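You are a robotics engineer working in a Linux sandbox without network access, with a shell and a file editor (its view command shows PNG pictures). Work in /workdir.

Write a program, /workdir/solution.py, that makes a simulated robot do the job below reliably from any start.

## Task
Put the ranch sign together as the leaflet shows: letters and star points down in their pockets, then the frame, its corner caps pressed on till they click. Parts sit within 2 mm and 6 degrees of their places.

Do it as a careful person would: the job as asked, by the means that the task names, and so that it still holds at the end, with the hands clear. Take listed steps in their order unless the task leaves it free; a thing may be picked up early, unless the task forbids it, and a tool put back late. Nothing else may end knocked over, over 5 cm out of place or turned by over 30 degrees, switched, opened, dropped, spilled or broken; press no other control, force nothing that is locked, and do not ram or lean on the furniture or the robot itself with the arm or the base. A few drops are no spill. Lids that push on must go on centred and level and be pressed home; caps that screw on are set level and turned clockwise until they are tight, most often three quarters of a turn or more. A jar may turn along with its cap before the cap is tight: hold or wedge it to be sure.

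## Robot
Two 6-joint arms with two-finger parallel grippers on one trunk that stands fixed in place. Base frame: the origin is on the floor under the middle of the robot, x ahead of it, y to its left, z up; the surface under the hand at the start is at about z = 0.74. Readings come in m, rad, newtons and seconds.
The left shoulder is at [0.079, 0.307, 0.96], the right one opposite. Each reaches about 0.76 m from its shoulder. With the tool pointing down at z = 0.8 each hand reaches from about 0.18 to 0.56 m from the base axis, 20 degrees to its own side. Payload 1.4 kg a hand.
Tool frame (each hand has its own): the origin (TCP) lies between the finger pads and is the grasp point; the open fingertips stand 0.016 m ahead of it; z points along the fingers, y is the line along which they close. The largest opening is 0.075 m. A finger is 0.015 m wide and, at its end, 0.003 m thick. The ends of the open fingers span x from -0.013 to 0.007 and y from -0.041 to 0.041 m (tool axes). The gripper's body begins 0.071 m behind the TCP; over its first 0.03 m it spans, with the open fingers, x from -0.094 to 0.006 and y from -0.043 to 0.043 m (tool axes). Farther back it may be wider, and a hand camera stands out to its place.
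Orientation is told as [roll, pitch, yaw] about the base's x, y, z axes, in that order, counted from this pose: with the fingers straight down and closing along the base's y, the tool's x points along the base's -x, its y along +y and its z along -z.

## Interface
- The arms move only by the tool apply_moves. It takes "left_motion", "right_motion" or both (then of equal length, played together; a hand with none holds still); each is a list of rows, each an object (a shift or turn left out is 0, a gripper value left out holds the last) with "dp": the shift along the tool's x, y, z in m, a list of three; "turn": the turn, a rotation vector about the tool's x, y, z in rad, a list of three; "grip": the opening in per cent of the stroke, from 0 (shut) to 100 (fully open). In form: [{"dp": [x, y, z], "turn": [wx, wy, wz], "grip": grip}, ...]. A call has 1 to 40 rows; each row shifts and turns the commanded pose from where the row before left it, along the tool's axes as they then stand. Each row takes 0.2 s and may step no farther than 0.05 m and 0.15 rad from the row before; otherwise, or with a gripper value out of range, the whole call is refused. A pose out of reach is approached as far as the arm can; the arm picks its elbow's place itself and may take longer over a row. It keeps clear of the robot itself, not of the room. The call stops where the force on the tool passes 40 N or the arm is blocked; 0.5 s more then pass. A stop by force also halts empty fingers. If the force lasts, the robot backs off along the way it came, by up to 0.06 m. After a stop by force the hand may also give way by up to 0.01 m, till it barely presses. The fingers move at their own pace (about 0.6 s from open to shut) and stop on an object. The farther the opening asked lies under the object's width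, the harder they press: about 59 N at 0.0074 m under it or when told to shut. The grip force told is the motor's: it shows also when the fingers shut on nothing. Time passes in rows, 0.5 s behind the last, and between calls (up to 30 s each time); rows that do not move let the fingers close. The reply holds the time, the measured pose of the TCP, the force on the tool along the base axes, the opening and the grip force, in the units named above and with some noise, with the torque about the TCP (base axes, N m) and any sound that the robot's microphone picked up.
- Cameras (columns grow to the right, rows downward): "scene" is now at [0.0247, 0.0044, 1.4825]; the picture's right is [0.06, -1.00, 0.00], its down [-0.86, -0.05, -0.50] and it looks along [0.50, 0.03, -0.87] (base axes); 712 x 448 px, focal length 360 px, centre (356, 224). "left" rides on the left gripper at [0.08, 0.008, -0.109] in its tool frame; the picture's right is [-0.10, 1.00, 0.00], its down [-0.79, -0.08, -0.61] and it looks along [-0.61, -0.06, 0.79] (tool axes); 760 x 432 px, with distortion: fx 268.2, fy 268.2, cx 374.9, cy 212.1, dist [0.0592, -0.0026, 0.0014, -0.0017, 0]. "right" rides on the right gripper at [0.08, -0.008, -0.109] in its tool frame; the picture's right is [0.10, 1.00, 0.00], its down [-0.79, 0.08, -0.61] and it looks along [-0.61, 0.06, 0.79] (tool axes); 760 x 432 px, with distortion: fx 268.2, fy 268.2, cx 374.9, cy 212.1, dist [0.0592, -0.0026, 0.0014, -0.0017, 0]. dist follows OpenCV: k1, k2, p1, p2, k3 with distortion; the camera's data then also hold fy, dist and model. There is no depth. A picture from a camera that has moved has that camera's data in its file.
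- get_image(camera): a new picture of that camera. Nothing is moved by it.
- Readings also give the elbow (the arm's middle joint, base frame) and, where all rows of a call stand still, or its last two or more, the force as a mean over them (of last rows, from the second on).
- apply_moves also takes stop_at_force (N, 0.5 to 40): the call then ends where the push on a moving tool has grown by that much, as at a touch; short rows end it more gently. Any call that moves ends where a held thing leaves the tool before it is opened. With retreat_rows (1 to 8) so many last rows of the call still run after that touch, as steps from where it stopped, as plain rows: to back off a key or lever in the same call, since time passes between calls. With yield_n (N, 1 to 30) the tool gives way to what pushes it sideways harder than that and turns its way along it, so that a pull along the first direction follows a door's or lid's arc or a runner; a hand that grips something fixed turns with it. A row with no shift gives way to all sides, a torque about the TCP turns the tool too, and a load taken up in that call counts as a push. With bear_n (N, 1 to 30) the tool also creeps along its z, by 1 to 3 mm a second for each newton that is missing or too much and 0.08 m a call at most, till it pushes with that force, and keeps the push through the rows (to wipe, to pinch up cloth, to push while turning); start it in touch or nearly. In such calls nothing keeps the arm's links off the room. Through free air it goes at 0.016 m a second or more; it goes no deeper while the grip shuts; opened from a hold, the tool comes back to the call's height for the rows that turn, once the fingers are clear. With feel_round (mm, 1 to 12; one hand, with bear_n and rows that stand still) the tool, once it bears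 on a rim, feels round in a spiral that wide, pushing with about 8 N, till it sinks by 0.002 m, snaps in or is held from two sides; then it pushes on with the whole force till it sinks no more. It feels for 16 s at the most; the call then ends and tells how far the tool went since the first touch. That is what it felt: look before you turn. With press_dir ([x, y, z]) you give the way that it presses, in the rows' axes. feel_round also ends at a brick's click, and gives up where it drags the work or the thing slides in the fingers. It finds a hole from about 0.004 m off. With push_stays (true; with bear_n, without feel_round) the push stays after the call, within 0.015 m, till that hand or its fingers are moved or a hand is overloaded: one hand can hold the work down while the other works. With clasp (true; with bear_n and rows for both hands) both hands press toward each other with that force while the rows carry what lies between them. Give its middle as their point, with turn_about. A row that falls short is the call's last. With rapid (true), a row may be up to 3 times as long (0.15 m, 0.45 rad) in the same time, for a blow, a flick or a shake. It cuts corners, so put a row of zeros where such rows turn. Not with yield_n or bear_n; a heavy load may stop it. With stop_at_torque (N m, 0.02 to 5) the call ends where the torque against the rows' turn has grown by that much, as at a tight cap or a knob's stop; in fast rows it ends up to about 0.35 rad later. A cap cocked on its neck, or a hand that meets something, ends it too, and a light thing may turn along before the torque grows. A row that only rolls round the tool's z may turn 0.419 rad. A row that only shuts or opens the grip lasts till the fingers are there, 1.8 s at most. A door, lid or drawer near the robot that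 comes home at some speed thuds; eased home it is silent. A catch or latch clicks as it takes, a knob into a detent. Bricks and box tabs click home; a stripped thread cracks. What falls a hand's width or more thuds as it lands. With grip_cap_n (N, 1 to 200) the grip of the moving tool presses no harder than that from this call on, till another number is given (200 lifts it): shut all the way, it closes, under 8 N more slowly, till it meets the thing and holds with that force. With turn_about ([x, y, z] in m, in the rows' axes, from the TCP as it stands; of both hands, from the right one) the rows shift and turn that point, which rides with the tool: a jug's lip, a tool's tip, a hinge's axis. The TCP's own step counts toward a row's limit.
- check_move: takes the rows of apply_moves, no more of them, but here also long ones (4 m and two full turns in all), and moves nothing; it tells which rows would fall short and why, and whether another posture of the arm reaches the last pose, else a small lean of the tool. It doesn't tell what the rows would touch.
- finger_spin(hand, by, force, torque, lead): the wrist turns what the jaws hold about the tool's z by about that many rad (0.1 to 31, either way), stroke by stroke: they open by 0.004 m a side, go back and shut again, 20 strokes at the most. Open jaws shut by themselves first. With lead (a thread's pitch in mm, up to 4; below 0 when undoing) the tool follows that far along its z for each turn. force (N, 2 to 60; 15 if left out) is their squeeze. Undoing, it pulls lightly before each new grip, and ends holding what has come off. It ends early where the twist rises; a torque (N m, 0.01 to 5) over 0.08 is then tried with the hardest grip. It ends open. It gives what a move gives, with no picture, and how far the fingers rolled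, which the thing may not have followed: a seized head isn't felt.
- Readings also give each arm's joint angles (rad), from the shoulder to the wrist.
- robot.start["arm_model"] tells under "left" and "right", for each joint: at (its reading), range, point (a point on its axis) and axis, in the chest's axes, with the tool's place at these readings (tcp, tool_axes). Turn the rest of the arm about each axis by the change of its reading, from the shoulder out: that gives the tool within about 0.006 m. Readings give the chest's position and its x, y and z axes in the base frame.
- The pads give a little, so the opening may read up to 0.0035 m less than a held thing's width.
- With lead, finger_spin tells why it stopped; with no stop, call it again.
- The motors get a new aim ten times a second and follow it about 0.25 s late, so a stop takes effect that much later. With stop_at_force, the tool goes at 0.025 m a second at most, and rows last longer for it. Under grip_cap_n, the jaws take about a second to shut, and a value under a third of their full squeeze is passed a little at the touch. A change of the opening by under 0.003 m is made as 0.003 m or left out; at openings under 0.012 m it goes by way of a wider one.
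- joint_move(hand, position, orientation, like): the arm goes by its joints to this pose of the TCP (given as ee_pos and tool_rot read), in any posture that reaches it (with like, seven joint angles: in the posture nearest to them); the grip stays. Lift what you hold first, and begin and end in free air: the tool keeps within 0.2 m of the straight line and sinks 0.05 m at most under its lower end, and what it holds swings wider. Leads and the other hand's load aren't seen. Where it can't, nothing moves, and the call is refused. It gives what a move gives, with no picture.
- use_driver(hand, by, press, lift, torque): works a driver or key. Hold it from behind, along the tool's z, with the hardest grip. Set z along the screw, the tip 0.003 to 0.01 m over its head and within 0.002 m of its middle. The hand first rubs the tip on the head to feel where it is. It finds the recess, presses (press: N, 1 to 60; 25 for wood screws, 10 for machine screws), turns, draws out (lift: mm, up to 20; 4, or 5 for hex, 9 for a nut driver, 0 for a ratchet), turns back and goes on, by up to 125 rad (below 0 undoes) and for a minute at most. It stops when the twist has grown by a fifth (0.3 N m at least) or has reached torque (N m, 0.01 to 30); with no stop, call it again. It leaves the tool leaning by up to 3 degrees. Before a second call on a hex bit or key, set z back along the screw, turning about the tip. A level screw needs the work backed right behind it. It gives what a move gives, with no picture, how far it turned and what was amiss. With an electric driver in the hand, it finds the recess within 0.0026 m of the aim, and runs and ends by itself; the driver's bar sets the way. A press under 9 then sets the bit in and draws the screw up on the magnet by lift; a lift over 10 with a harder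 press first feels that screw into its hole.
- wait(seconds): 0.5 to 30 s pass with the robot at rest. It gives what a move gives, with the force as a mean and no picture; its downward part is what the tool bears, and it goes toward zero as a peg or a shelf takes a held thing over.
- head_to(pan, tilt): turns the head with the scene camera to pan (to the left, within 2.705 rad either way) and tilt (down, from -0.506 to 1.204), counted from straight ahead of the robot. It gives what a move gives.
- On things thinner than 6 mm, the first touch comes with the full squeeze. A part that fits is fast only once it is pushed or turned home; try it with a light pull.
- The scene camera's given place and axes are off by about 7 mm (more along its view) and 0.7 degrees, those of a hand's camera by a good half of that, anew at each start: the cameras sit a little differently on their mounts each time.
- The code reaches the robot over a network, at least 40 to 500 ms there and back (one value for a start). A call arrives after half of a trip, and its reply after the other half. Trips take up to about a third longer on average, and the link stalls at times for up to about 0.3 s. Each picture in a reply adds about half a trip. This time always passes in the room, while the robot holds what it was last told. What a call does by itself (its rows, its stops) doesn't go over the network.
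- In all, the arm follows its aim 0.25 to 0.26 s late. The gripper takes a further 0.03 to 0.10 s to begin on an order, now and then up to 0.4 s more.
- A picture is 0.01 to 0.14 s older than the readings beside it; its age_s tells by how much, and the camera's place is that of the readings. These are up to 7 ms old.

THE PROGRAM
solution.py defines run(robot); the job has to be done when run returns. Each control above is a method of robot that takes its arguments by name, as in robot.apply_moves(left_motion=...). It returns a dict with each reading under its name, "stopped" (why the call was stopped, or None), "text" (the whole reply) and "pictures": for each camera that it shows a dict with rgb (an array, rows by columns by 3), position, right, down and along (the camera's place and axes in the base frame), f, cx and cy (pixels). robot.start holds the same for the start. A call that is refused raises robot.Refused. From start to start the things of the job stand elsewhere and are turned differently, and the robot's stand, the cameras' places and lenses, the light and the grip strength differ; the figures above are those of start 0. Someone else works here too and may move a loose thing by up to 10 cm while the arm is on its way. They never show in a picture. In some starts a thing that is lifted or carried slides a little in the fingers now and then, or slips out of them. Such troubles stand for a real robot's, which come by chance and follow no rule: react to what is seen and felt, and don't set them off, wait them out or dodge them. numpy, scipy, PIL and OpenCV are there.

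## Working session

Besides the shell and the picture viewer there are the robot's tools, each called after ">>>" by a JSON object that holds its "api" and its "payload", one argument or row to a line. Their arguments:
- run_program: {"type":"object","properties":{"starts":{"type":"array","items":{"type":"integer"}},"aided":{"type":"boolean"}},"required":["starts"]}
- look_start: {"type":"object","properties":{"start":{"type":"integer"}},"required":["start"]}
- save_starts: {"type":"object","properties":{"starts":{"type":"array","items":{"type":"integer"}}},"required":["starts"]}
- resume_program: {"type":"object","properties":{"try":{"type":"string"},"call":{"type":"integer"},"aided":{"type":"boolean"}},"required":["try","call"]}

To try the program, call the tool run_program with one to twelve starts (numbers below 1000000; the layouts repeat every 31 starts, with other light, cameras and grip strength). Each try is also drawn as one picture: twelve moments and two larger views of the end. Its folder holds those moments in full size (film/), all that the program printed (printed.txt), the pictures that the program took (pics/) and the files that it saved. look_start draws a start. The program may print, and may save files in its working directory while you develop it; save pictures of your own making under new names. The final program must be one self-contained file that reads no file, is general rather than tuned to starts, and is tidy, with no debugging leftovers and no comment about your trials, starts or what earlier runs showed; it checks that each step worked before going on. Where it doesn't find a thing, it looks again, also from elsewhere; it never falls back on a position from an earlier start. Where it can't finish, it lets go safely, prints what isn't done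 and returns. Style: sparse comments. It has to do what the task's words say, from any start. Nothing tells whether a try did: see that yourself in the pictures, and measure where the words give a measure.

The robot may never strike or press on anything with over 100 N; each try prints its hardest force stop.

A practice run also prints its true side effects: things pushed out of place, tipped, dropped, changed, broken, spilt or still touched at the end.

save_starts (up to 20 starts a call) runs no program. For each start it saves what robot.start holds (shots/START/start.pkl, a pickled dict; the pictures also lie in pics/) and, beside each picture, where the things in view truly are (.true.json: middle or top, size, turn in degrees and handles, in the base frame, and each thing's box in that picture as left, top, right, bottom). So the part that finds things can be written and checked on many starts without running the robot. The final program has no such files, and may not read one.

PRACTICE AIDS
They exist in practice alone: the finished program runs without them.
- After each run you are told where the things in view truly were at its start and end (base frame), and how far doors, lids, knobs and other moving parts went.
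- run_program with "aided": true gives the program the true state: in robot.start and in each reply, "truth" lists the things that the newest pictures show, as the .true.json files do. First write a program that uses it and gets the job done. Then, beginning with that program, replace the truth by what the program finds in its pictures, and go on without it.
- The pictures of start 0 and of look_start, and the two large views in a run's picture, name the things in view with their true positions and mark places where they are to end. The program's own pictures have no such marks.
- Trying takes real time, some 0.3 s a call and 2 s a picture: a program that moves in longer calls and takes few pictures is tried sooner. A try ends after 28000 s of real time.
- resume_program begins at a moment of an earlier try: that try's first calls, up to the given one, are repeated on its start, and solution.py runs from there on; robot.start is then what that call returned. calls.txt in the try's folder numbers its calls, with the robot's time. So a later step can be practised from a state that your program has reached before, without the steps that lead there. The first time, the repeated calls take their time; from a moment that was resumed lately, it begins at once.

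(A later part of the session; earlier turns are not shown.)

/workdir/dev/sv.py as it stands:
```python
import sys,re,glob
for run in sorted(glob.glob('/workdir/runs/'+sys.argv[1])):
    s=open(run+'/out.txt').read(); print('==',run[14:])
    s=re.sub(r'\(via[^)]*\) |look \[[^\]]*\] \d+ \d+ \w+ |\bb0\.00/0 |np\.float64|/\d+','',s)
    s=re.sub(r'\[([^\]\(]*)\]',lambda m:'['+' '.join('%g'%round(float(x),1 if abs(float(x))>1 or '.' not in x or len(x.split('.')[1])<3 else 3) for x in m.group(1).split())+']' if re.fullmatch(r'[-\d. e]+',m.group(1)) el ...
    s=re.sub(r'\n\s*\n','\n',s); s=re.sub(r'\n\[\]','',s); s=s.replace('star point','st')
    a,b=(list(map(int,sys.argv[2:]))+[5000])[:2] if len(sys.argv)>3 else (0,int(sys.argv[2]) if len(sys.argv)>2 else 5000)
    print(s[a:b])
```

```bash
cd /workdir; cat src/e_arm.py
```

```text
# ---------------------------------------------------------------- arms

DOWN = np.diag([-1.0, 1, -1])
UPPER, FORE, BEND, WRIST = 0.264, np.hypot(0.245, 0.06), np.arctan2(0.06, 0.245), 0.074
GRIP = np.array([0.044, 0, 0.1663])
JOINT_LOW = np.array([-1.9, -1.5, 0.0, -1.53, -1.53, -2.05])
JOINT_HIGH = np.array([1.9, 2.05, 2.75, 1.53, 1.53, 2.05])
STROKE, CEILING = 0.075, 0.795


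def tool(p, heading=0.0, lean=0.0, bank=0.0):
    return pose(rz(heading) @ rx(bank) @ ry(-lean) @ DOWN, p)


def forward(q):
    """The tool's pose seen from the shoulder, and gravity's torque on each joint."""
    a, s, e, w, v, r = q
    pitch = np.pi - s - e - w
    elbow = UPPER * np.sin(s)
    wrist = elbow + FORE * np.sin(s + e - BEND)
    hub = np.array([0.02 + wrist + WRIST * np.sin(pitch), 0,
                    UPPER * np.cos(s) + FORE * np.cos(s + e - BEND) - WRIST * np.cos(pitch)])
    link = ry(-pitch)
    R = link @ rx(v) @ DOWN @ rz(r)
    arm = R @ (0.009, 0, 0.056)
    hand, twist = hub[0] - 0.02 + arm[0], np.array([-arm[1], arm[0], 0])
    load = 9.8 * np.array([0, 0.65 * elbow + 0.55 * (elbow + wrist) + 1.3 * hand,
                           0.55 * (wrist - elbow) + 1.3 * (hand - elbow), 1.3 * (hand - wrist),
                           1.3 * twist @ link[:, 0], 1.3 * twist @ R[:, 2]])
    return pose(rz(a) @ R, rz(a) @ (hub + R @ GRIP)), load


def backward(T):
    """Joint angles for tool poses seen from the shoulder, and how much reach is left (m)."""
    R = T[..., :3, :3]
    x, y, z = np.moveaxis(T[..., :3, 3] - R @ GRIP, -1, 0)
    a = np.arctan2(y, x)
    c, s = np.cos(a)[..., None], np.sin(a)[..., None]
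    out, side = c * R[..., 0, :] + s * R[..., 1, :], c * R[..., 1, :] - s * R[..., 0, :]
    pitch = np.arctan2(out[..., 2], -R[..., 2, 2])
    x, z = np.hypot(x, y) - 0.02 - WRIST * np.sin(pitch), z + WRIST * np.cos(pitch)
    fold = np.arccos(np.clip((x * x + z * z - UPPER ** 2 - FORE ** 2) / (2 * UPPER * FORE), -1, 1))
    lift = np.arctan2(x, z) - np.arctan2(FORE * np.sin(fold), UPPER + FORE * np.cos(fold))
    q = [a, lift, fold + BEND, np.pi - pitch - lift - fold - BEND, np.arcsin(side[..., 2].clip(-1, 1)),
         np.arctan2(side[..., 0], side[..., 1])]
    return np.stack(q, -1), UPPER + FORE - np.hypot(x, z)


class Trouble(Exception):
    """A step that went wrong."""


class Link:
    """The robot and its newest readings."""

    def __init__(self, robot):
        self.robot, self.now, self.clicked = robot, robot.start, False

    def call(self, name, **args):
        try:
            self.now = getattr(self.robot, name)(**args)
        except self.robot.Refused as refusal:
            raise Trouble(refusal) from None
        self.clicked |= any(word in str(self.now.get("heard")) for word in ("snap", "click"))
        return self.now

    def picture(self, camera):
        return View(self.robot.get_image(camera=camera)["pictures"][camera])


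class Body:
    """Where an arm truly is, given its joint readings: a Kalman filter fed by the hand's camera.

    The state holds joint offsets, joint flex, the shoulder's place, the lens's place on the hand,
    a remainder that holds only near the present posture, and the place of the part to be taken.
    """

    FLEX = np.array([0, 0.0005, 0.001, 0.008, 0.008, 0.008])
    REST = spread(0.7, 0.7, 0.7, 0.2, 0.2, 0.2)
    NOISE = spread(0.12, 0.12, 0.12, 0.04, 0.04, 0.04)

    def __init__(self, sign):
        self.shoulder, self.lens = np.array([0.06, 0.3 * sign, 0.96]), lens_place(sign)
        self.z = np.r_[np.zeros(6), self.FLEX, np.zeros(18)]
        self.P = np.diag(np.r_[np.full(6, 0.03), 0.7 * self.FLEX + 1e-6, 0.012, 0.012, 0.001,
                               spread(2.3, 2.3, 4.5, 0.25, 0.25, 0.25), self.REST, np.ones(3)] ** 2)
        self.q, self.spot = np.zeros(6), np.eye(4)

    def hand(self, q, z=None):
        z = self.z if z is None else z
        T = forward(q + z[:6] + z[6:12] * forward(q)[1])[0]
        T[:3, 3] += self.shoulder + z[12:15]
        return T @ to_pose(z[21:27])

    def mount(self, z=None):
        return self.lens @ to_pose((self.z if z is None else z)[15:21])

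    def camera(self, z=None):
        return self.hand(self.q, z) @ self.mount(z)

    def mark(self, T, sigma):
        self.spot, self.z[27:], self.P[27:], self.P[:, 27:] = T, 0, 0, 0
        self.P[27:, 27:] = np.diag(sigma[[0, 1, 5]] ** 2)

    def marked(self, z=None):
        x, y, yaw = (self.z if z is None else z)[27:]
        return self.spot @ flat(x, y, 0, yaw)

    def rough(self, T):
        """Readings and spare reach for any number of true tool poses."""
        q, slack = backward(shift(*-(self.shoulder + self.z[12:15])) @ T @ inv(to_pose(self.z[21:27])))
        return q - self.z[:6], slack

    def readings(self, T):
        q = aim = self.rough(T)[0]
        for _ in range(2):
            q = aim - self.z[6:12] * forward(q)[1]
        return q

    def arrive(self, q):
        keep = np.exp(-norm(q - self.q) / 0.8)
        fade = np.r_[np.ones(21), np.full(6, keep), np.ones(3)]
        self.q, self.z, self.P = q, self.z * fade, self.P * np.outer(fade, fade)
        self.P[21:27, 21:27] += np.diag((1 - keep ** 2) * self.REST ** 2 + self.NOISE ** 2)

    def slopes(self, seen):
        """How the pose that seen(state) gives changes with the state."""
        back = inv(seen(self.z))
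        return np.array([to_vec(back @ seen(self.z + d)) for d in 1e-5 * np.eye(len(self.z))]).T / 1e-5

    def doubt(self, seen):
        J = self.slopes(seen)
        return J @ self.P @ J.T

    def learn(self, seen, found, noise):
        before = self.z
        for _ in range(3):
            J = self.slopes(seen)
            gain = self.P @ J.T @ np.linalg.inv(J @ self.P @ J.T + noise)
            miss = to_vec(inv(seen(self.z)) @ found)
            self.z = before + gain @ (miss + J @ (self.z - before))
            if norm(miss) < 0.01:
                break
        self.P = self.P - gain @ J @ self.P
        self.P = (self.P + self.P.T) / 2


class Arm:
    """Moves one arm between true poses. The motors' aim leads each joint by its friction and its load."""

    FRICTION = np.array([4.3, 3, 1.5, 3, 5.5, 5.5]) * 0.001
    DRAG = np.array([0, 1.42, 1.35, 4.7, 0, 0]) * 0.001
    SAG = np.array([0, -0.2, -0.55, -1.2, 0, 0]) * 0.001
    STIFFNESS = np.array([80.0, 80, 80, 10, 10, 10])

    def __init__(self, link, side):
        self.link, self.side, self.sign = link, side, 1 if side == "left" else -1
        self.body, self.held, self.grasp, self.taken = Body(self.sign), None, None, None
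        self.take_readings()
        self.rest()

    def rest(self):
        self.aim = self.goal = self.body.q
        self.told, self.play, self.load, self.trim = forward(self.aim)[0], np.zeros(6), np.zeros(6), (0, 0)

    def reading(self, name):
        return self.link.now[self.side + "_" + name]

    def take_readings(self):
        R = Rotation.from_euler("xyz", self.reading("tool_rot")).as_matrix() @ DOWN
        self.body.arrive(backward(pose(R, self.reading("ee_pos") - self.body.shoulder))[0])
        self.width = self.reading("gripper_width")

    @property
    def at(self):
        return self.body.hand(self.body.q)

    def picture(self):
        view = self.link.picture(self.side)
        self.body.arrive(backward(shift(*-self.body.shoulder) @ view.told @ inv(self.body.lens))[0])
        return view

    def send(self, aims, opening=None, **options):
        """Plays joint aims, a row each."""
        rows = []
        for aim in aims:
            A, B = self.told, forward(aim)[0]
            step = to_vec(inv(A) @ B)
            n = int(max(norm(step[:3]) / 0.049, norm(step[3:]) / 0.148)) + 1
            for k in range(1, n + 1):
                step = to_vec(inv(self.told) @ between(A, B, k / n)).round(4)
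                rows.append({"dp": step[:3].tolist(), "turn": step[3:].tolist()})
                self.told = self.told @ to_pose(step)
            self.aim = aim
        if opening is not None:
            rows[0]["grip"] = float(np.clip(100 * opening / STROKE, 0, 100))
        for k in range(0, len(rows), 40):
            stopped = self.link.call("apply_moves", **{self.side + "_motion": rows[k:k + 40]}, **options)["stopped"]
            self.take_readings()
            if stopped:
                self.rest()
                raise Trouble(stopped)

    def follow(self, path, loads=None, opening=None, trim=(0, 0), **options):
        """Goes through these joint readings, with these torques to spare for what the hand pushes on."""
        aims = []
        for q, load in zip(path, np.zeros((len(path), 6)) if loads is None else loads):
            self.play, self.goal, self.load = np.clip(self.play + (q - self.goal) / 0.001, -1, 1), q, load
            weight = forward(q)[1]
            friction = self.FRICTION + self.DRAG * np.abs(weight - load) + trim[1]
            aims.append(q + trim[0] + self.SAG * weight + self.play * friction + load / self.STIFFNESS)
        self.trim = trim
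        self.send(aims + aims[-1:], opening, **options)
        keep_rest(self, len(path))  #DEV

    def line(self, A, B, pace):
        """Readings along a straight line, slowing toward its end."""
        w = to_vec(inv(A) @ B)
        n = int(np.ceil(max(norm(w[:3]) / pace, norm(w[3:]) / 0.13, 1e-6)))
        parts = list(np.arange(1, n + 1) / n)
        if norm(w[:3]) > 0.008:
            parts[-1:] = [1 - 0.35 / n, 1]
        return [self.body.readings(between(A, B, s)) for s in parts]

    def go(self, T, pace=0.015, **options):
        self.follow(self.line(self.at, T, pace), **options)

    def settle(self, T):
        """Takes out what the joints have come to rest off their goal; load and friction share the blame."""
        half, self.goal = (self.goal - self.body.q) / 2, self.body.q
        self.follow([self.body.readings(T)], trim=(self.trim[0] + half, self.trim[1] + half * self.play))

    def land(self, T, point):
        """Brings this point of the tool to where it is at the pose T, and tells how far off it stays."""
        for k in range(4):
            miss = apply(self.at, point) - apply(T, point)
            note('miss', (miss * 1e3).round(1), end=' ')  #DEV
            if k == 3 or norm(miss) < 0.002:
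                return norm(miss)
            if miss[2] > 0.005:
                self.go(shift(z=miss[2] + 0.004) @ T)
                self.settle(shift(z=miss[2] + 0.004) @ T)
                self.go(T)
            else:
                self.settle(T)

    def work(self, steps, **options):
        """Plays steps of (rows, the tool's pose, a force to push with, the point of the tool that pushes)."""
        path, loads, last, before = [], [], self.body.hand(self.goal), self.load
        for rows, T, force, point in steps:
            q = self.body.readings(T)
            moves = np.array([apply(self.body.hand(q + d), point) for d in 1e-5 * np.eye(6)])
            load = (moves - apply(self.body.hand(q), point)) @ force / 1e-5
            for s in np.arange(1, rows + 1) / rows:
                path.append(self.body.readings(between(last, T, s)))
                loads.append(before + s * (load - before))
            last, before = T, load
        self.follow(path, loads, **options)

    def jump(self, T):
        """Goes by the robot's own joint move, which also sets its commanded pose anew."""
        aim = self.body.readings(T)
        told = forward(aim)[0]
        self.link.call("joint_move", hand=self.side, position=(told[:3, 3] + self.body.shoulder).tolist(),
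                       orientation=Rotation.from_matrix(told[:3, :3] @ DOWN).as_euler("xyz").tolist())
        self.take_readings()
        self.rest()
        self.aim, self.goal, self.told = aim, aim, told

    def grip(self, opening, force=200):
        self.send([self.aim], opening, grip_cap_n=force)

    def travel(self, T, blocks, opening=None):
        """Rises, swings over by the joints and round what stands tall, and comes down at T."""
        body, here = self.body, self.at
        points = HAND_POINTS + HAND_OPENS * max(self.width, opening or 0)
        if self.held:
            points = np.vstack([points, apply(self.grasp, self.held.shape.V)])

        def lifted(A):
            return shift(z=max(0.0, CEILING - apply(A, points)[:, 2].min())) @ A

        def swing(stops):
            poses = [stops[0]]
            for A, B in zip(stops, stops[1:]):
                a, b = body.readings(A), body.readings(B)
                n = int(np.ceil(max(norm(A[:3, 3] - B[:3, 3]) / 0.04, np.abs(b - a).max() / 0.12,
                                    norm(to_vec(inv(A) @ B)[3:]) / 0.13, 1)))
                poses += [lifted(body.hand(a + (b - a) * s)) for s in np.arange(1, n + 1) / n]
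            X = np.array([apply(A, points) for A in poses])
            gaps = np.min([block.gap(X).min(1) for block in blocks if block.top > CEILING], 0)
            steps = np.arange(len(poses))
            wanted = np.minimum(np.minimum(gaps[0] + 0.004 * steps, gaps[-1] + 0.004 * steps[::-1]), 0.025)
            return 1000 * max((wanted - gaps).max() - 0.002, 0), poses

        start, end, rng = lifted(here), lifted(T), np.random.default_rng(0)
        tight, poses = swing([start, end])
        a, b = body.readings(start), body.readings(end)
        for k in range(80):
            if not tight and (k == 0 or k > 20):
                break
            via = body.hand(a + (b - a) * np.repeat(rng.random(2), 3))
            via = lifted(shift(*rng.uniform((-0.15, -0.1, 0), (0.08, 0.1, 0.06))) @ via)
            if np.isfinite(strain(self, via)):
                tight, poses = min((tight, poses), swing([start, via, end]), key=lambda way: 3 * way[0] + len(way[1]))
        if k: note('(via', k, round(tight, 1), ')', end=' ')  #DEV
        path = self.line(here, start, 0.025) if start[2, 3] > here[2, 3] + MM else []
        path += [body.readings(A) for A in poses[1:-1] + [between(poses[-2], end, 0.65), end]]
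        if end[2, 3] > T[2, 3] + MM:
            path += self.line(end, T, 0.02)
        self.follow(path, None, opening)
        if norm((self.at - T)[:3, 3]) > 0.015:
            note('(resync', mmdeg(inv(T) @ self.at), ')')  #DEV
            self.jump(T)
```

```bash
cd /workdir; cat src/f_bench.py; cd dev; python sv.py '017_start48' 9000
```

```text
# ---------------------------------------------------------------- what lies where

class Part:
    """A part is sure once a hand has seen or set it close by, and doubted while it may have tumbled."""

    def __init__(self, kind, T):
        self.kind, self.T, self.shown, self.place = kind, T, T, None
        self.sure, self.doubted = False, False

    @property
    def shape(self):
        return self.kind.shape if self.place is None else self.kind.sunk


def alike(a, b):
    return a.kind.whole is b.kind.whole and norm((a.T - b.T)[:2, 3]) < 0.015


def outline_at(outline, T):
    return outline @ T[:2, :2].T + T[:2, 3]


class Block:
    """A convex obstacle with upright sides, under a level top and perhaps a slope (normal, offset)."""

    def __init__(self, corners, top, slope=None, give=0.0):
        P = self.corners = hull(np.array(corners, float))
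        n = (np.roll(P, -1, 0) - P)[:, ::-1] * (1, -1)
        self.normals = n / np.linalg.norm(n, axis=1, keepdims=True)
        self.offsets, self.top, self.slope = (self.normals * P).sum(1) - give, top, slope

    def beside(self, X):
        return (X[..., :2] @ self.normals.T - self.offsets).max(-1)

    def gap(self, X):
        gap = np.maximum(self.beside(X), X[..., 2] - self.top)
        return gap if self.slope is None else np.maximum(gap, X @ self.slope[0] - self.slope[1])


def level(T, z=None):
    return flat(T[0, 3], T[1, 3], T[2, 3] if z is None else z, yaw_of(T))


class Bench:
    """The board and the parts, in a frame that the board defines and that is close to the base frame."""

    def __init__(self, board):
        self.board, self.parts, self.others, self.leaflet, self.ruled_out = board, [], [], None, []

    def goal(self, kind, place):
        return self.board @ kind.places[place]

    def placed(self, kind):
        return {p.place: p for p in self.parts if p.kind is kind and p.place is not None}

    def loose(self, kinds=KINDS):
        return [p for p in self.parts if p.kind.whole in kinds and p.place is None]

    def open_places(self, kind):
        return [k for k in range(len(kind.places)) if k not in self.placed(kind)]

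    def lacking(self, kinds):
        return [kind for kind in kinds for _ in self.open_places(kind)]

    def floor(self, xy):
        u, v = np.abs(apply(inv(self.board), (xy[0], xy[1], 0))[:2])
        tops = [p.T[2, 3] + p.kind.height for p in self.parts if p.place is not None and p.kind in RAILS
                and (np.abs(apply(inv(p.T), (xy[0], xy[1], 0))[:2]) < p.kind.outline.max(0)).all()]
        return max(tops + [FACE_Z if u < 0.160 and v < 0.114 else TABLE_Z])

    def blocks(self, without=None):
        B = self.board
        blocks = [Block(outline_at(box(179, 133) * MM, B), FACE_Z - 0.008),
                  Block(outline_at(box(160, 114) * MM, B), FACE_Z - 0.001),
                  Block(box(0.165, 0.43), 0.895),
                  Block(outline_at(box(0.1, 1) + (0.76, 0), B), 2.0)]
        blocks += [Block(outline_at(circle(4, x, y, 8) * MM, B), FACE_Z + PIN_TOP * MM) for x, y in PINS]
        blocks += [Block(outline_at(p.kind.outline, p.T), p.T[2, 3] + min(p.kind.height, 0.018),
                         give=0.002 * (p.place is not None)) for p in self.parts if p is not without]
        return blocks + self.others + [self.leaflet] * bool(self.leaflet)

    def scenery(self, camera, without=None):
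        """Shapes in painting order as (shape, pose in the camera's frame, part); True stands for the board."""
        eye, back = camera[:3, 3], inv(camera)
        rank = {SHORT: 1, LONG: 2, CAP: 4}
        rows = [(-1, 0, BOARD, self.board, True)]
        rows += [(0 if p.place is None else rank.get(p.kind, 0), -norm(p.T[:3, 3] - eye), p.shape, p.T, p)
                 for p in self.parts if p is not without]
        for x, y in PINS:
            foot = 16 if int(y < 0) in self.placed(LONG) else 8 if int(x < 0) in self.placed(SHORT) else 0
            rows.append((3, 0, PIN[foot], self.board @ shift(x * MM, y * MM), True))
        return [(shape, back @ T, owner) for _, _, shape, T, owner in sorted(rows, key=lambda r: r[:2])]


class Sight:
    """A picture of a hand's camera, with all that is expected in it."""

    def __init__(self, bench, arm):
        self.bench, self.arm, self.body = bench, arm, arm.body
        self.view = arm.picture()
        self.hand = [gripper_shape(outlines, arm.sign, arm.width) for outlines in (FINGERS, PALM)]
        keep_sight(self)  #DEV

    def expected(self, camera):
        arm, hand = self.arm, inv(self.body.mount())
        rows = self.bench.scenery(camera, arm.held) + [(self.hand[0], hand, arm)]
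        if arm.held:
            rows.append((arm.held.shape, hand @ arm.grasp, arm.held))
        return [r for r in rows + [(self.hand[1], hand, arm)]
                if r[2] is arm or self.view.inside(self.view.project(apply(r[1], r[0].V)), -150).any()]

    def fit(self, owners, frame, cov, reaches, gap=2.0, camera=None):
        rows = self.expected(self.body.camera() if camera is None else camera)
        moving = [k for k, r in enumerate(rows) if any(r[2] is o for o in owners)]
        if not moving:
            return Fit(frame)
        return self.view.fit([r[:2] for r in rows], moving, frame, cov, reaches, gap)

    def own_hand(self):
        """Learns where the lens sits from the gripper's outline."""
        body, hand = self.body, inv(self.body.mount())
        fit = self.view.fit([(shape, hand) for shape in self.hand], [0, 1], np.eye(4),
                            spread(2.5, 2.5, 4, 0.3, 0.3, 0.3), (24, 10, 3, 2))
        if fit.share > 0.5:
            seen = body.mount()
            noise = fit.cov + np.diag(spread(0.2, 0.2, 0.4, 0.06, 0.06, 0.06) ** 2)
            body.learn(lambda z: inv(body.mount(z)) @ seen, fit.T, noise)
        return fit.share > 0.5

    def board(self, tries=2):
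        """Finds the board and learns from it where the arm is."""
        body, board = self.body, self.bench.board

        def seen(z):
            return inv(body.camera(z)) @ board

        cov = 2 * body.doubt(seen) + np.diag(spread(0.5, 0.5, 0.5, 0.1, 0.1, 0.1) ** 2)
        root, rng, best = np.linalg.cholesky(cov), np.random.default_rng(1), Fit(None)
        owners = [True] + [p for p in self.bench.parts if p.place is not None]
        unsure = np.sqrt(np.trace(cov[:3, :3])) > 0.008
        for k in range(tries):
            frame = seen(body.z) @ to_pose(0.6 * (k > 0) * root @ rng.standard_normal(6))
            reaches = (40, 20, 8, 3, 2) if unsure else (20, 8, 3, 2) if k else (8, 3, 2)
            fit = self.fit(owners, frame, cov * (1 + 3 * (k > 0)), reaches, 4.0, board @ inv(frame))
            if fit.share > best.share and fit.count > 80:
                best = fit
            if best.share > 0.55:
                break
        before = body.hand(body.q)  #DEV
        found = best.share > 0.42 or best.share > 0.33 and best.count > 450
        if found:
            body.learn(seen, best.T, 2 * best.cov)
        note('b%.2f/%d' % (best.share, best.count), *(('d%.1f' % (1e3 * norm((body.hand(body.q) - before)[:3, 3])),) if best.count else ()), end=' ')  #DEV
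        return found

    def lying(self, part):
        """Finds the marked part, and learns where it lies."""
        body = self.body

        def seen(z):
            return inv(body.camera(z)) @ body.marked(z)

        part.T, frame = body.marked(), seen(body.z)
        cov = 2 * body.doubt(seen) + np.diag(spread(0.7, 0.7, 0.7, 0.3, 0.3, 0.5 * bool(part.kind.period) + 0.01) ** 2)
        loose = 2 * np.sqrt(cov[:2, :2].trace() / 2 + cov[5, 5] * part.kind.radius ** 2 / 4)
        reach = int(np.clip(loose * self.view.f / max(frame[2, 3], 0.1), 8, 36))
        fit = self.fit([part], frame, cov, (reach, 8, 3, 2)[int(reach < 12):])
        if fit.share > 0.4:
            ray = inv(frame)[:3, 3]
            noise = 2 * fit.cov + np.diag(spread(0.3, 0.3, 0.3, 2, 2, 0.5) ** 2)
            noise[:3, :3] += np.outer(ray, ray) * 0.025 ** 2
            body.learn(seen, fit.T, noise)
        note('p%.2f/%d' % (fit.share, fit.count), mmdeg(inv(part.T) @ body.marked())[[0, 1, 5]], end=' ')  #DEV
        part.T = body.marked()
        return fit.share > 0.4

    def recognise(self, part):
        """Tries each way that the part may lie or lean, and takes on the one that shows best."""
        camera, whole, floor = self.body.camera(), part.kind.whole, self.bench.floor(part.T[:2, 3])
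        step, turn = (np.pi, 2) if whole in RAILS else (30 * DEG, 12)

        def attempt(kind, T, lift, tilt):
            part.kind, part.T = kind, T
            sigma = spread(5, 5, lift, tilt, tilt / (1 + 3 * (whole in RAILS)), turn if kind.period else 0.01)
            fit = self.fit([part], inv(camera) @ T, sigma, (20, 8, 3, 2))
            return fit.share * fit.count / (fit.count + 15), kind, camera @ fit.T

        start = level(part.T, floor)
        tries = [attempt(kind, start @ pose(rz(yaw)), 2, 1.5) for kind in [whole] + TUMBLED if kind.whole is whole
                 for yaw in np.arange(0, kind.period or 1e-6, step)]
        tries.sort(key=lambda row: -row[0])
        score, kind, T = tries[0]
        T = level(T, floor)
        note('r', [(round(s, 2), ([whole] + TUMBLED).index(k)) for s, k, _ in tries[:4]], end=' ')  #DEV
        if score < 0.66:
            leaning = max((attempt(k, shift(z=up) @ U, 5, 12) for _, k, U in tries[:4] for up in (0, 0.008)), key=lambda row: row[0])
            note('lean %.2f' % leaning[0], round(tilt_of(leaning[2]) / DEG), end=' ')  #DEV
            if leaning[0] > score + 0.08:
                score, kind, T = leaning
        part.kind, part.T = kind, T
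        return score > 0.42

    def in_hand(self):
        """Finds the held part between the pads, where it was taken or where it has slid to."""
        arm, mount = self.arm, self.body.mount()
        fits, arm.grasp = [], arm.taken
        for sigma, reaches in ((spread(1.5, 0.5, 1.5, 0.7, 2, 1), (8, 3, 2)), (spread(6, 1, 6, 2, 10, 3), (24, 8, 3, 2))):
            fits.append(self.fit([arm.held], inv(mount) @ arm.taken, carried(sigma, arm.taken), reaches))
            if fits[0].share > 0.65:
                break
        slid = fits[-1].share > fits[0].share + 0.1
        fit = fits[int(slid)]
        note('h' + '|'.join('%.2f' % f.share for f in fits), mmdeg(mount @ fit.T @ inv(arm.taken)), end=' ')  #DEV
        if fit.share > 0.25:
            arm.grasp = mount @ fit.T
            if slid:
                arm.taken = arm.grasp

    def rise(self, part):
        """How far the part's highest corner stands above its place, and the pose in which it shows."""
        kind, camera = part.kind, self.body.camera()
        frame, half = inv(camera) @ part.T, np.abs(kind.outline).max(0)
        sigma = np.r_[0.0004, 0.0004, 0.003, np.minimum(0.003 / half[::-1], 0.07), 0.0004 / kind.radius]
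        fit = self.fit([part], frame, sigma, (8, 3, 2))
        rise = apply(inv(frame) @ fit.T, np.insert(kind.outline, 2, 0, 1))[:, 2].max()
        note('s%.2f/%d rise %.1f' % (fit.share, fit.count, rise * 1e3), end=' ')  #DEV
        return (rise, camera @ fit.T) if fit.share > (0.35 if kind in RAILS else 0.52) else (np.inf, part.T)
== 017_start48
[]
8 DRAG st right 56 [0.718 0.014] [-0.263 -0.275 21.5] #8 b0.96 d6.7 #10 b0.87 d2.7 #12 b0.83 d2.0 #14 b0.87 d1.7 calibrated right 4
#16 b0.88 d3.4 p0.97 [2.4 -4.1 -0.3] #18 p0.77 [-0.6 0.3 -0.9] #20 p0.80 [-0.1 0 -0.5] over [2.3 0.531 13.4] on [0.191 -1.5 -3.7] #23 off [-47.3 -38.7 -17.1]
#25 [('st', 0.75, True)]
50 EXAMINE st [0.696 -0.018] #31 b0.95 d2.9 r [(0.89, 3), (0.89, 3), (0.88, 3), (0.78, 5)] is 3 TRUTH z0.748 tilt 90
56 DRAG st right 52 [0.7 -0.014] [6.1 4.8 20.7] #33 b0.93 d0.5 p0.99 [-4.7 1.3 -1] #35 p0.82 [1.4 -0.6 -1] #37 p0.71 [0.1 -0.1 -0.3] over [1.5 1 10.5] on [-0.294 0.909 -2.9] #40 off [-38.9 -32.6 -1.3]
#42 [('st', 0.78, True)]
88 EXAMINE st [0.654 -0.044] #48 b0.90 d1.7 r [(0.89, 3), (0.88, 3), (0.73, 5), (0.71, 5)] is 3 TRUTH z0.748 tilt 90
94 DRAG st right 40 [0.661 -0.041] [6.1 4.8 20.7] #50 b0.90 d0.4 p0.82 [-6.5 1.2 1.5] #52 p0.71 [0.8 -0.2 -0.4] #54 p0.56 [0.1 -0 -0] over [2.5 0.715 12.2] on [0.022 -0.238 -2.4] #57 off [-39.6 -32.5 -3]
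#59 [('st', 0.86, True)]
125 EXAMINE st [0.609 -0.072] #65 b0.91 d1.8 r [(0.87, 3), (0.87, 3), (0.75, 5), (0.74, 5)] is 3 TRUTH z0.748 tilt 90
131 DRAG st right 30 [0.614 -0.1] [6.1 4.8 20.7] #67 b0.93 d0.2 p0.89 [-4.6 -0.9 0.8] #69 p0.53 [-0.1 0.3 4.1] #71 p0.45 [-0.1 0 0.6] over [1.6 -0.927 10.7] on [0.8 -0.8 -0.422] #74 off [-43.8 -25.4 -0.667]
#76 [('st', 0.94, True)]
162 EXAMINE st [0.557 -0.1] #82 b0.97 d1.3 r [(0.78, 3), (0.75, 3), (0.63, 5), (0.62, 5)] is 3 TRUTH z0.748 tilt 90
167 st right lean 35 to None #84 b0.86 d3.1 p0.48 [-1.2 -2.1 1.8] #86 p0.25 [0 0 0] miss [3.8 -0.9 3.3] miss [-1.6 0.1 -4.7] miss [-1.3 -1.2 -3.7] miss [-1.7 0.3 0.2] w-1.9 w-4.0 
#94 b0.69 d1.4 h0.17|0.30 [-11 -0.6 -0.6 2.8 0.6 -1.3] down [-3 0.1 -0.8 -0 0.3 0.2]
[('st', 0.92, True)]
202 EXAMINE st [0.585 -0.101] #102 b0.91 d0.8 r [(0.63, 6), (0.63, 6), (0.62, 6), (0.36, 6)] lean 0.63 2 is 6 TRUTH z0.749 tilt 154
208 DRAG st right 30 [0.583 -0.098] [-13.2 -11.2 15.6] #104 b0.93 d0.5 p0.54 [3.4 0.7 1.8] #106 p0.73 [0.1 0.2 0.3] #108 p0.63 [0 0 0.1] over [-0.876 0.043 8] on [0.487 -0.081 -1.8] #111 off [-45.2 -36.2 -9.1]
#113 [('st', 0.91, True)]
238 EXAMINE st [0.537 -0.143] #119 b0.95 d0.7 r [(0.59, 6), (0.54, 6), (0.51, 6), (0.49, 6)] lean 0.57 3 is 6 TRUTH z0.749 tilt 154
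243 st right lean 0 to None #121 p0.84 [1.8 1.4 2.1] #123 p0.88 [0.4 -0.1 -0.3] miss [-0.3 -0.3 0.1] w-1.5 w-2.0 
#127 h0.57|0.49 [-1.9 0.5 2.1 0.2 1 2.6] down [7.9 2.2 -0.8 0.1 -1.5 -0.7]
[('st', 0.91, True)]
278 EXAMINE st [0.595 -0.084] #135 b0.94 d1.3 r [(0.54, 4), (0.53, 4), (0.52, 4), (0.51, 4)] lean 0.57 4 is 4 TRUTH z0.749 tilt 154
284 st right lean 35 to None #137 b0.81 d0.6 p0.65 [2.3 -2.7 -2] #139 p0.49 [-0.1 -0.1 0.3] miss [-1.1 0.8 0.2] w-2.2 w-6.8 
#143 b0.91 d4.8 h0.17|0.15 [-1.1 -0.1 0.3 -0.2 1.9 -0.4] down [-3.5 0.1 -0.7 -0.2 0.5 -0.1]
(resync [1.6 24.5 16.3 0 -0.1 -0.3] )
[('st', 0.85, True)]
318 EXAMINE st [0.323 0.157] #152 b0.81 d3.7 r [(0.78, 3), (0.78, 3), (0.52, 6), (0.52, 5)] is 3 TRUTH z0.748 tilt 90
325 st left lean 35 to None #155 b0.89 d9.7 #157 b0.90 d0.9 #159 b0.88 d2.1 #161 b0.91 d0.6 calibrated left 4
#163 b0.90 d1.0 p0.56 [-0.7 0.3 -0.4] #165 p0.43 [0.5 0 -0.4] miss [-2.8 1.1 -0.7] miss [-2.3 1.1 -1.3] miss [-1.6 -0.7 0.2] w-0.5 w-1.1 
#171 h0.26|0.46 [-4.7 3.2 2.6 -3.2 3.6 -0.4] down [5 -2.5 2 -0.5 -0.4 0.7]
[('st', 0.81, True)]
378 EXAMINE st [0.589 -0.097] #179 b0.93 d0.7 r [(0.85, 3), (0.83, 3), (0.7, 5), (0.69, 5)] is 3 TRUTH z0.748 tilt 90
384 DRAG st right 30 [0.594 -0.093] [6.1 4.8 20.7] #181 b0.93 d0.2 p0.86 [-3.8 0.4 0.4] #183 p0.63 [-0.1 -0.2 -0.5] #185 p0.68 [-0.1 -0 -0] over [-1.5 -0.674 7.4] on [-0.069 -0.263 -1.9] #188 off [-51.8 -28.5 -9]
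#190 [('st', 0.8, True)]
413 EXAMINE st [0.535 -0.131] #196 b0.96 d1.1 r [(0.88, 3), (0.88, 3), (0.69, 5), (0.69, 5)] is 3 TRUTH z0.748 tilt 90
418 st right lean 20 to None #198 p0.76 [-1.9 0.9 0.1] #200 p0.58 [0.2 0.3 -0.2] miss [-1.4 0.1 -0] w-0.5 w-1.1 
#204 h0.26|0.44 [6.1 1.3 -6.9 0.7 -13.1 -1.6] down [2.1 0.7 -1.2 0.3 -0.7 -0.2]
[('st', 0.85, True)]
449 EXAMINE st [0.601 -0.097] #212 b0.93 d0.8 r [(0.82, 3), (0.82, 3), (0.75, 5), (0.7, 5)] is 3 TRUTH z0.748 tilt 90
455 DRAG st right 30 [0.607 -0.095] [6.1 4.8 20.7] #214 b0.94 d0.7 p0.84 [-3.5 -0.2 0.6] #216 p0.71 [-0 -0.2 -0.3] #218 p0.66 [0.1 -0 0.1] over [0.379 0.267 9.3] on [-1 -0.6 -1.6] #221 off [-45.3 -25.2 -2.3]
#223 [('st', 0.91, True)]
484 EXAMINE st [0.551 -0.119] #229 b0.95 d0.8 r [(0.84, 3), (0.83, 3), (0.69, 5), (0.66, 5)] is 3 TRUTH z0.748 tilt 90
490 st right lean 0 to None #231 p0.57 [-1.5 -1.6 6] #233 p0.46 [-0.7 0.1 0.3] miss [-2.6 -0.7 -2.5] miss [-2 -0.2 -4.3] miss [0.9 0 -2.4] miss [1.3 1.4 -0.4] w-0.4 w-1.1 
#240 h0.20|0.55 [-1.8 2 1.5 -4 -0.8 -1] down [-3.5 -0.5 -0.9 -0.1 0.3 -0.3]
[('st', 0.88, True)]
527 EXAMINE st [0.583 -0.097] #248 b0.92 d0.6 r [(0.85, 3), (0.85, 3), (0.66, 5), (0.66, 5)] is 3 TRUTH z0.748 tilt 90
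533 DRAG st right 30 [0.589 -0.096] [6.1 4.8 20.7] #250 b0.93 d2.3 p0.82 [-3.2 -1.3 0.2] #252 p0.70 [0.1 0 -0.1] #254 p0.72 [0.1 0 0.2] over [0.957 1.3 10.1] on [-1.2 1 -1.7] #257 off [-49.8 -17.8 -4]
#259 [('st', 0.94, True)]
563 EXAMINE st [0.529 -0.107] #265 b0.97 d0.5 r [(0.62, 3), (0.62, 3), (0.58, 5), (0.53, 5)] lean 0.64 1 is 3 TRUTH z0.748 tilt 90
569 st right lean 20 to None #267 b0.90 d2.2 p0.43 [-0.6 -1.8 1.6] #269 p0.34 [0 0 0] miss [-1.1 -0.8 -1.4] w-0.5 w-1.1 
#273 b0.97 d1.8 h0.16|0.36 [0.7 -0.9 2.6 -0.6 8.5 -7.7] down [-1.3 -0.6 -1.3 -0.1 -0.2 -0.4]
[('st', 0.9, True)]
602 EXAMINE st [0.593 -0.092] #281 b0.93 d0.7 r [(0.83, 3), (0.82, 3), (0.65, 5), (0.62, 5)] is 3 TRUTH z0.748 tilt 90
607 DRAG st right 30 [0.598 -0.092] [6.1 4.8 20.7] #283 b0.93 d2.5 p0.83 [-3.1 -1.4 0.6] #285 p0.81 [0.2 -0 0] #287 p0.69 [0 0 0.3] over [0.545 0.134 8.4] on [-0.137 -0.069 -1.5] #290 off [-44.1 -23.6 -0.261]
#292 [('st', 0.9, True)]
637 EXAMINE st [0.547 -0.115] #298 b0.97 d0.6 r [(0.85, 3), (0.85, 3), (0.62, 5), (0.61, 5)] is 3 TRUTH z0.748 tilt 90
643 st right lean 0 to None #300 p0.56 [-1.9 -1.3 6] #302 p0.51 [-0.1 0.1 -0.2] miss [-1.9 -0.6 -2.9] miss [-3.1 0.8 -6] miss [-1.1 -0.8 0.1] w-2.8 w-4.7 
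#309 h0.20|0.36 [-2.5 0.8 -2.1 -5.4 -0.4 0.9] down [-6.7 -1.1 0.8 -0.3 0.7 0.1]
[('st', 0.92, True)]
676 EXAMINE st [0.579 -0.101] #317 b0.93 d0.7 r [(0.58, 6), (0.54, 6), (0.53, 6), (0.53, 6)] lean 0.58 2 is 6 TRUTH z0.749 tilt 154
681 DRAG st right 30 [0.579 -0.101] [-13.2 -0.9 15.6] #319 b0.92 d0.3 p0.55 [3.5 0.6 1.4] #321 p0.92 [-0 0.2 0] #323 p0.67 [-0 0 -0.1] over [0.626 1.2 9.8] on [-0.426 0.479 -1.4] #326 off [-57.8 -11.5 -9.4]
#328 [('st', 0.93, True)]
712 EXAMINE st [0.521 -0.139] #334 b0.97 d0.6 r [(0.5, 6), (0.5, 6), (0.47, 6), (0.36, 5)] lean 0.47 1 is 6 TRUTH z0.749 tilt 154
718 st right lean 0 to None #336 b0.89 d1.1 p0.82 [2.9 -0.1 -0] #338 p0.47 [-0.1 -0.1 0.4] miss [-2.3 -0.7 -1.1] miss [0.5 0.4 -0.6] w-6.4 w-6.9 
#343 b0.89 d2.0 h0.11|0.57 [-8.2 3 13.7 6.5 -23.5 -1.8] down [4.6 -3.8 -0.6 -0.9 -1.6 1.6]
HEARD thud [('H', 0.93, True), ('st', 0.9, True)]
754 EXAMINE st [0.484 -0.296] #351 b0.91 d1.0 r [(0.85, 5), (0.85, 5), (0.85, 5), (0.79, 3)] is 5 TRUTH z0.748 tilt 90
759 st right lean 0 to None #353 p0.62 [-2.6 -2 -0.9] #355 p0.60 [0.1 0.3 -0] miss [-3.6 -0.5 -0] miss [0.2 0.9 -2.1] miss [1.1 -0.1 -0.2] w-0.5 w-1.2 
#361 h0.36|0.49 [3.4 1.7 0.8 1.4 2.5 6.7] down [-3.5 0.5 0 -0.1 0.4 -0.1]
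[('H', 0.93, True), ('st', 0.92, True)]
794 EXAMINE st [0.589 -0.101] #369 b0.93 d0.6 r [(0.81, 5), (0.8, 5), (0.8, 5), (0.74, 3)] is 5 TRUTH z0.748 tilt 90
800 DRAG st right 30 [0.594 -0.097] [6.1 -4.8 20.7] #371 b0.93 d0.2 p0.78 [-4.5 -1.2 -1] #373 p0.81 [0.1 -0.2 -0.6] #375 p0.76 [0 0.2 -0.1] over [-1.6 0.2 6.6] on [-0.474 0.912 -1.6] #378 off [-49.2 -15.4 -1.4]
#380 [('st', 0.94, True), ('H', 0.93, True)]
830 EXAMINE st [0.539 -0.115] #386 b0.97 d0.4 r [(0.79, 5), (0.79, 5), (0.79, 5), (0.72, 3)] is 5 TRUTH z0.748 tilt 90
836 st right lean 0 to None #388 p0.59 [-1.5 -2.4 -0.8] #390 p0.60 [-0 0.3 0.2] miss [-2.8 -0.3 0.1] miss [-2.8 0.4 -2.8] miss [2.2 -0.8 1.6] miss [-1.2 -0.4 -2.1] w-0.5 w-1.2 
#397 h0.27|0.61 [-0.2 2.4 4.9 6.1 12.8 5.6] down [-0.7 1.5 0.1 0.2 -0.3 -0.5]
[('st', 0.94, True), ('H', 0.93, True)]
872 EXAMINE st [0.593 -0.099] #405 b0.94 d0.6 r [(0.78, 5), (0.78, 5), (0.77, 5), (0.73, 3)] is 5 TRUTH z0.748 tilt 90
878 DRAG st right 30 [0.599 -0.097] [6.1 -4.8 20.7] #407 b0.94 d0.1 p0.77 [-3.9 -1.8 -0.9] #409 p0.81 [0.1 -0.1 -0.2] #411 p0.61 [-0 -0 0] over [-0.901 0.707 9.5] on [-1.4 1.6 -1.5] #414 off [-49.4 -15.9 -1.2]
#416 [('H', 0.93, True), ('st', 0.93, True)]
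906 EXAMINE st [0.543 -0.117] #422 b0.97 d0.5 r [(0.73, 5), (0.73, 5), (0.72, 5), (0.69, 3)] is 5 TRUTH z0.748 tilt 90
912 DRAG st right 30 [0.548 -0.114] [6.1 -4.8 20.7] #424 b0.94 d0.4 p0.72 [-3.8 -1.4 -0.2] #426 p0.63 [0.3 0 -0.1] #428 p0.41 [0 -0 0.1] over [-1.2 -1.6 8] on [0.335 0.101 -1.4] #431 off [-57.3 -1 -7.9]
#433 [('H', 0.93, True), ('st', 0.88, True)]
942 EXAMINE st [0.478 -0.123] #439 b0.90 d0.8 r [(0.81, 5), (0.81, 5), (0.81, 5), (0.61, 3)] is 5 
```

```bash
cd /workdir; cat src/c_parts.py; cat src/a_geom.py | head -100
```

```text
# ---------------------------------------------------------------- the kit (mm; x right and y up on the sign)

TABLE_Z, FACE_Z = 0.74, 0.7575
POCKET, PIN_TOP = 4.4, 24.5
PINS = box(149, 103)
LETTERS = {
    "R": ([(-20, -26), (-9, -26), (-9, -6), (-2, -6), (7.5, -26), (20, -26), (10, -4.2), (18, 2), (18, 19),
           (11, 26), (-20, 26)], [[(-9, 4.6), (7.2, 4.6), (7.2, 15.8), (-9, 15.8)]]),
    "A": ([(-21, -26), (-9.7, -26), (-7, -16), (7, -16), (9.7, -26), (21, -26), (7, 26), (-7, 26)],
          [[(-4.7, -6.4), (4.7, -6.4), (0.8, 9), (-0.8, 9)]]),
    "N": ([(-20, -26), (-9, -26), (-9, 2), (-7, 2), (8, -26), (20, -26), (20, 26), (9, 26), (9, -2), (7, -2),
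           (-8, 26), (-20, 26)], []),
    "C": ([(-20, -18), (-12, -26), (12, -26), (20, -18), (20, -8), (9, -8), (9, -15), (-9, -15), (-9, 15),
           (9, 15), (9, 8), (20, 8), (20, 18), (12, 26), (-12, 26), (-20, 18)], []),
    "H": ([(-20, -26), (-9, -26), (-9, -5.5), (9, -5.5), (9, -26), (20, -26), (20, 26), (9, 26), (9, 5.5),
           (-9, 5.5), (-9, 26), (-20, 26)], []),
}
KITE = np.array([(0, -23.25), (10.85, -8.1), (1.05, 23.5), (-1.05, 23.5), (-10.85, -8.1)])
KITE_POCKET = np.array([(0, -23.6), (11.13, -8.05), (0, 27.1), (-11.13, -8.05)])
WOOD, WOOD_SIDE, BORE, IRON = (235, 175, 100), (130, 85, 40), (70, 40, 20), (50, 48, 46)


def grown(outline, by):
    P = np.array(outline, float)
    n = (np.roll(P, -1, 0) - P)[:, ::-1] * (1, -1)
    n /= np.linalg.norm(n, axis=1, keepdims=True)
    m = np.roll(n, 1, 0)
    return P + by * (n + m) / (1 + (n * m).sum(1, keepdims=True))


def letter_shape(name, foot):
    return Shape().prism(LETTERS[name][0], foot, 18, (235, 220, 185), (125, 95, 55), 0, LETTERS[name][1])


def star_shape(foot):
    s = Shape()
    low, high, apex = s.ring(KITE, foot), s.ring(KITE, 17.5), s.ring([(0, -8.2)], 22.8)[0]
    s.band(low, high, (120, 30, 25), 0)
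    for k in range(len(KITE)):
        s.face([[high[k - 1], high[k], apex]], (190, 55, 45), 1)
    return s


def rail_shape(half, lap_on_top):
    s, holes = Shape(), [circle(4.4, x) for x in (11 - half, half - 11)]
    for z, layer in ((0, 0), (8, 2)):
        if (z > 0) == lap_on_top:
            s.prism(box(half, 11), z, z + 8, WOOD, WOOD_SIDE, layer, holes, None, BORE)
        else:
            s.prism(box(half - 22.3, 11), z, z + 8, WOOD, WOOD_SIDE, layer)
    return s


class Kind:
    """A sort of part. Its frame lies in the middle of its underside; period is its symmetry about z."""

    def __init__(self, name, shape, outline, height, period, places=(), sunk=None):
        self.name, self.shape, self.period, self.whole = name, shape.done(), period, self
        self.sunk = sunk.done() if sunk else self.shape
        self.outline, self.height = np.array(outline, float) * MM, height * MM
        self.radius = np.linalg.norm(self.outline, axis=1).max()
        self.places = [flat(x * MM, y * MM, z * MM, yaw) for x, y, z, yaw in places]
        moments = cv2.moments(np.float32(outline))
        self.hub = np.array([moments["m10"], moments["m01"], 0]) / moments["m00"] * MM


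def hull(points):
    return points[cv2.convexHull(np.float32(points), returnPoints=False)[:, 0]]


def tumbled(kind, down, onward, pinch, period=2 * np.pi):
    """The part lying with the side down underneath. Rolled over toward its -x, it gets to lie on the side onward."""
    z = -np.array(down) / norm(down)
    y = np.cross(onward, z) / norm(np.cross(onward, z))
    R, shape = np.array([np.cross(y, z), y, z]), Shape()
    V = kind.shape.V @ R.T
    origin = np.r_[(V.min(0) + V.max(0))[:2] / 2, V[:, 2].min()]
    shape.V, shape.faces = V - origin, list(kind.shape.faces)
    shape.face([list(np.flatnonzero(kind.shape.V[:, 2] == 0)[::-1])], shape.faces[0][1], 0)
    lie = Kind(kind.name, shape, hull(shape.V[:, :2] / MM), shape.V[:, 2].max() / MM, period)
    lie.whole, lie.pinch = kind, (R @ pinch - origin / MM)[1]
    return lie


LETTER_KINDS = [Kind(name, letter_shape(name, 0), LETTERS[name][0], 18, 2 * np.pi / (1 + (name in "NH")),
                     [(51 * (k - 2), -53.62, -POCKET, 0)], letter_shape(name, POCKET))
                for k, name in enumerate(LETTERS)]
STAR = Kind("star point", star_shape(0), KITE, 23, 2 * np.pi,
            [(-27.8 * np.sin(a), 30.3 + 27.8 * np.cos(a), -POCKET, a) for a in np.arange(5) * 72 * DEG],
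            star_shape(POCKET))
SHORT = Kind("short rail", rail_shape(114, False), box(114, 11), 16, np.pi,
             [(x, 0, 0, np.pi / 2) for x in (149, -149)])
LONG = Kind("long rail", rail_shape(160, True), box(160, 11), 16, np.pi, [(0, y, 0, 0) for y in (103, -103)])
CAP = Kind("cap", Shape().lathe([(9.9, 0), (9.9, 11.7), (8.6, 13.7), (5.2, 15.5), (0.5, 16)], IRON, IRON),
           circle(10), 16, 0, [(x, y, 16, 0) for x, y in PINS])
KINDS = LETTER_KINDS + [STAR, SHORT, LONG, CAP]
RAILS = (SHORT, LONG)
TUMBLED = [tumbled(CAP, (1, 0, 0), (0, 0, -1), (0, 0, 8)), tumbled(CAP, (0, 0, 1), (1, 0, 0), (0, 0, 8), 0)]
TUMBLED += [tumbled(STAR, down, onward, (0, -8.2, 20)) for s in (-1, 1) for down, onward in (
    ((0.955 * s, 0.296, 0), (0, 0, -1)), ((0.434 * s, 0.134, 0.891), (0.955 * s, 0.296, 0)))]


def board_shape():
    pockets = [grown(LETTERS[k.name][0], 0.27) + k.places[0][:2, 3] / MM for k in LETTER_KINDS]
    pockets += [KITE_POCKET @ T[:2, :2].T + T[:2, 3] / MM for T in STAR.places]
    s = Shape().prism(box(178.9, 132.8), -17.5, -8.4, (205, 150, 90), (120, 80, 40))
    s.face([s.ring(box(140, 95), -POCKET)], (160, 100, 55), 2)
    return s.prism(box(160, 114.2), -8.4, 0, (105, 72, 52), (40, 22, 12), 3, pockets, -POCKET).done()


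def pin_shape(foot):
    return Shape().lathe([(4, foot), (4, PIN_TOP - 1), (3, PIN_TOP)], (130, 100, 55), (235, 195, 135)).done()


BOARD, PIN = board_shape(), {foot: pin_shape(foot) for foot in (0, 8, 16)}

# The left gripper's outlines as its camera sees them (tool axes, mm), each with the way it goes as the jaws open.
PALM = [(0, [(-0.1, -39.7, -70.7), (0.5, 42.9, -70.8), (-0.5, 42.9, -79.7), (-14.3, 52.2, -83.5),
             (-13.9, 53.2, -120), (-13.8, -47.8, -120), (-17.8, -47.1, -74.1), (2.4, -35.4, -75.6)]),
        (1, [(5.7, -35, -64.8), (7.9, -32.2, -64.5), (5.9, 23.9, -63.1), (4.1, 25.3, -69.1), (-23.5, 25.5, -69),
             (-18.2, -35.6, -70.2), (7.3, -34.9, -69.6)])]
FINGERS = [(-1, [(6, -0.2, 15.6), (6.2, -2.8, 15.5), (6.6, -7.4, -12.1), (6.9, -24.7, -54.2), (7, -24.6, -62.3),
                 (-44.3, -24.6, -62.4), (-46.7, 5.2, -62.5), (-52.3, -1.9, -40.8), (-17.5, -0.2, 1.6),
                 (-4.5, 0, 15.5)]),
           (1, [(6.2, 0.1, 14.9), (-4.4, 0.1, 15.3), (-17.6, 0.1, 0.9), (-45.1, 1.9, -30.6), (-40.6, -2.4, -61.8),
                (4, 25.4, -69.2), (6.2, 23.7, -49.7), (6.7, 7.5, -12.2), (6.3, 2.7, 15.7)])]


def gripper_shape(outlines, sign, width):
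    s = Shape()
    for way, line in outlines:
        P = (np.array(line) * MM + (0, way * width / 2, 0)) * (1, sign, 1)
        facing = np.cross(P, np.roll(P, -1, 0)).sum(0) @ (lens_place(sign)[:3, 3] - P.mean(0)) > 0
        s.face([s.points(P)[::1 if facing else -1]], (52, 50, 48), 0)
    return s.done()


def lens_place(sign):
    axes = [(-0.0979 * sign, 0.9952, 0), (-0.7862, -0.0774 * sign, -0.6131), (-0.6101, -0.06 * sign, 0.7901)]
    return tidy(pose(np.array(axes).T, (0.0803, 0.0079 * sign, -0.1088)))
from collections import Counter
from contextlib import suppress
from itertools import product

import numpy as np
import cv2
from scipy.ndimage import gaussian_filter1d, maximum_filter1d
from scipy.spatial.transform import Rotation

cv2.setNumThreads(1)
MM = 0.001
DEG = np.pi / 180


# ---------------------------------------------------------------- poses

def rx(a):
    c, s = np.cos(a), np.sin(a)
    return np.array([[1, 0, 0], [0, c, -s], [0, s, c]])


def ry(a):
    c, s = np.cos(a), np.sin(a)
    return np.array([[c, 0, s], [0, 1, 0], [-s, 0, c]])


def rz(a):
    c, s = np.cos(a), np.sin(a)
    return np.array([[c, -s, 0], [s, c, 0], [0, 0, 1]])


def pose(R=None, p=(0, 0, 0)):
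    T = np.eye(4)
    if R is not None:
        T[:3, :3] = R
    T[:3, 3] = p
    return T


def shift(x=0.0, y=0.0, z=0.0):
    return pose(None, (x, y, z))


def flat(x, y, z, yaw):
    return pose(rz(yaw), (x, y, z))


def inv(T):
    return pose(T[:3, :3].T, -T[:3, :3].T @ T[:3, 3])


def apply(T, X):
    return np.asarray(X) @ T[:3, :3].T + T[:3, 3]


def to_pose(v):
    return pose(cv2.Rodrigues(np.array(v[3:], float))[0], v[:3])


def to_vec(T):
    return np.r_[T[:3, 3], Rotation.from_matrix(T[:3, :3]).as_rotvec()]


def tidy(T):
    u, _, v = np.linalg.svd(T[:3, :3])
    return pose(u @ v, T[:3, 3])


def between(A, B, part):
    return A @ to_pose(part * to_vec(inv(A) @ B))


def yaw_of(T):
    return np.arctan2(T[1, 0] - T[0, 1], T[0, 0] + T[1, 1])


def tilt_of(T):
    return np.arccos(np.clip(T[2, 2], -1, 1))


def wrap(a, period=2 * np.pi):
    return (a + period / 2) % period - period / 2


def norm(v):
    return float(np.linalg.norm(v))


def spread(x, y, z, tilt_x, tilt_y, yaw):
    """A pose's uncertainty, given in mm and degrees."""
    return np.array([x * MM, y * MM, z * MM, tilt_x * DEG, tilt_y * DEG, yaw * DEG])


def carried(sigma, T):
    """The covariance of a pose T that rides on a frame with this uncertainty."""
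    A = np.kron(np.eye(2), T[:3, :3].T)
    A[:3, 3:] = T[:3, :3].T @ np.cross(np.eye(3), T[:3, 3]).T
    return A * sigma ** 2 @ A.T
```

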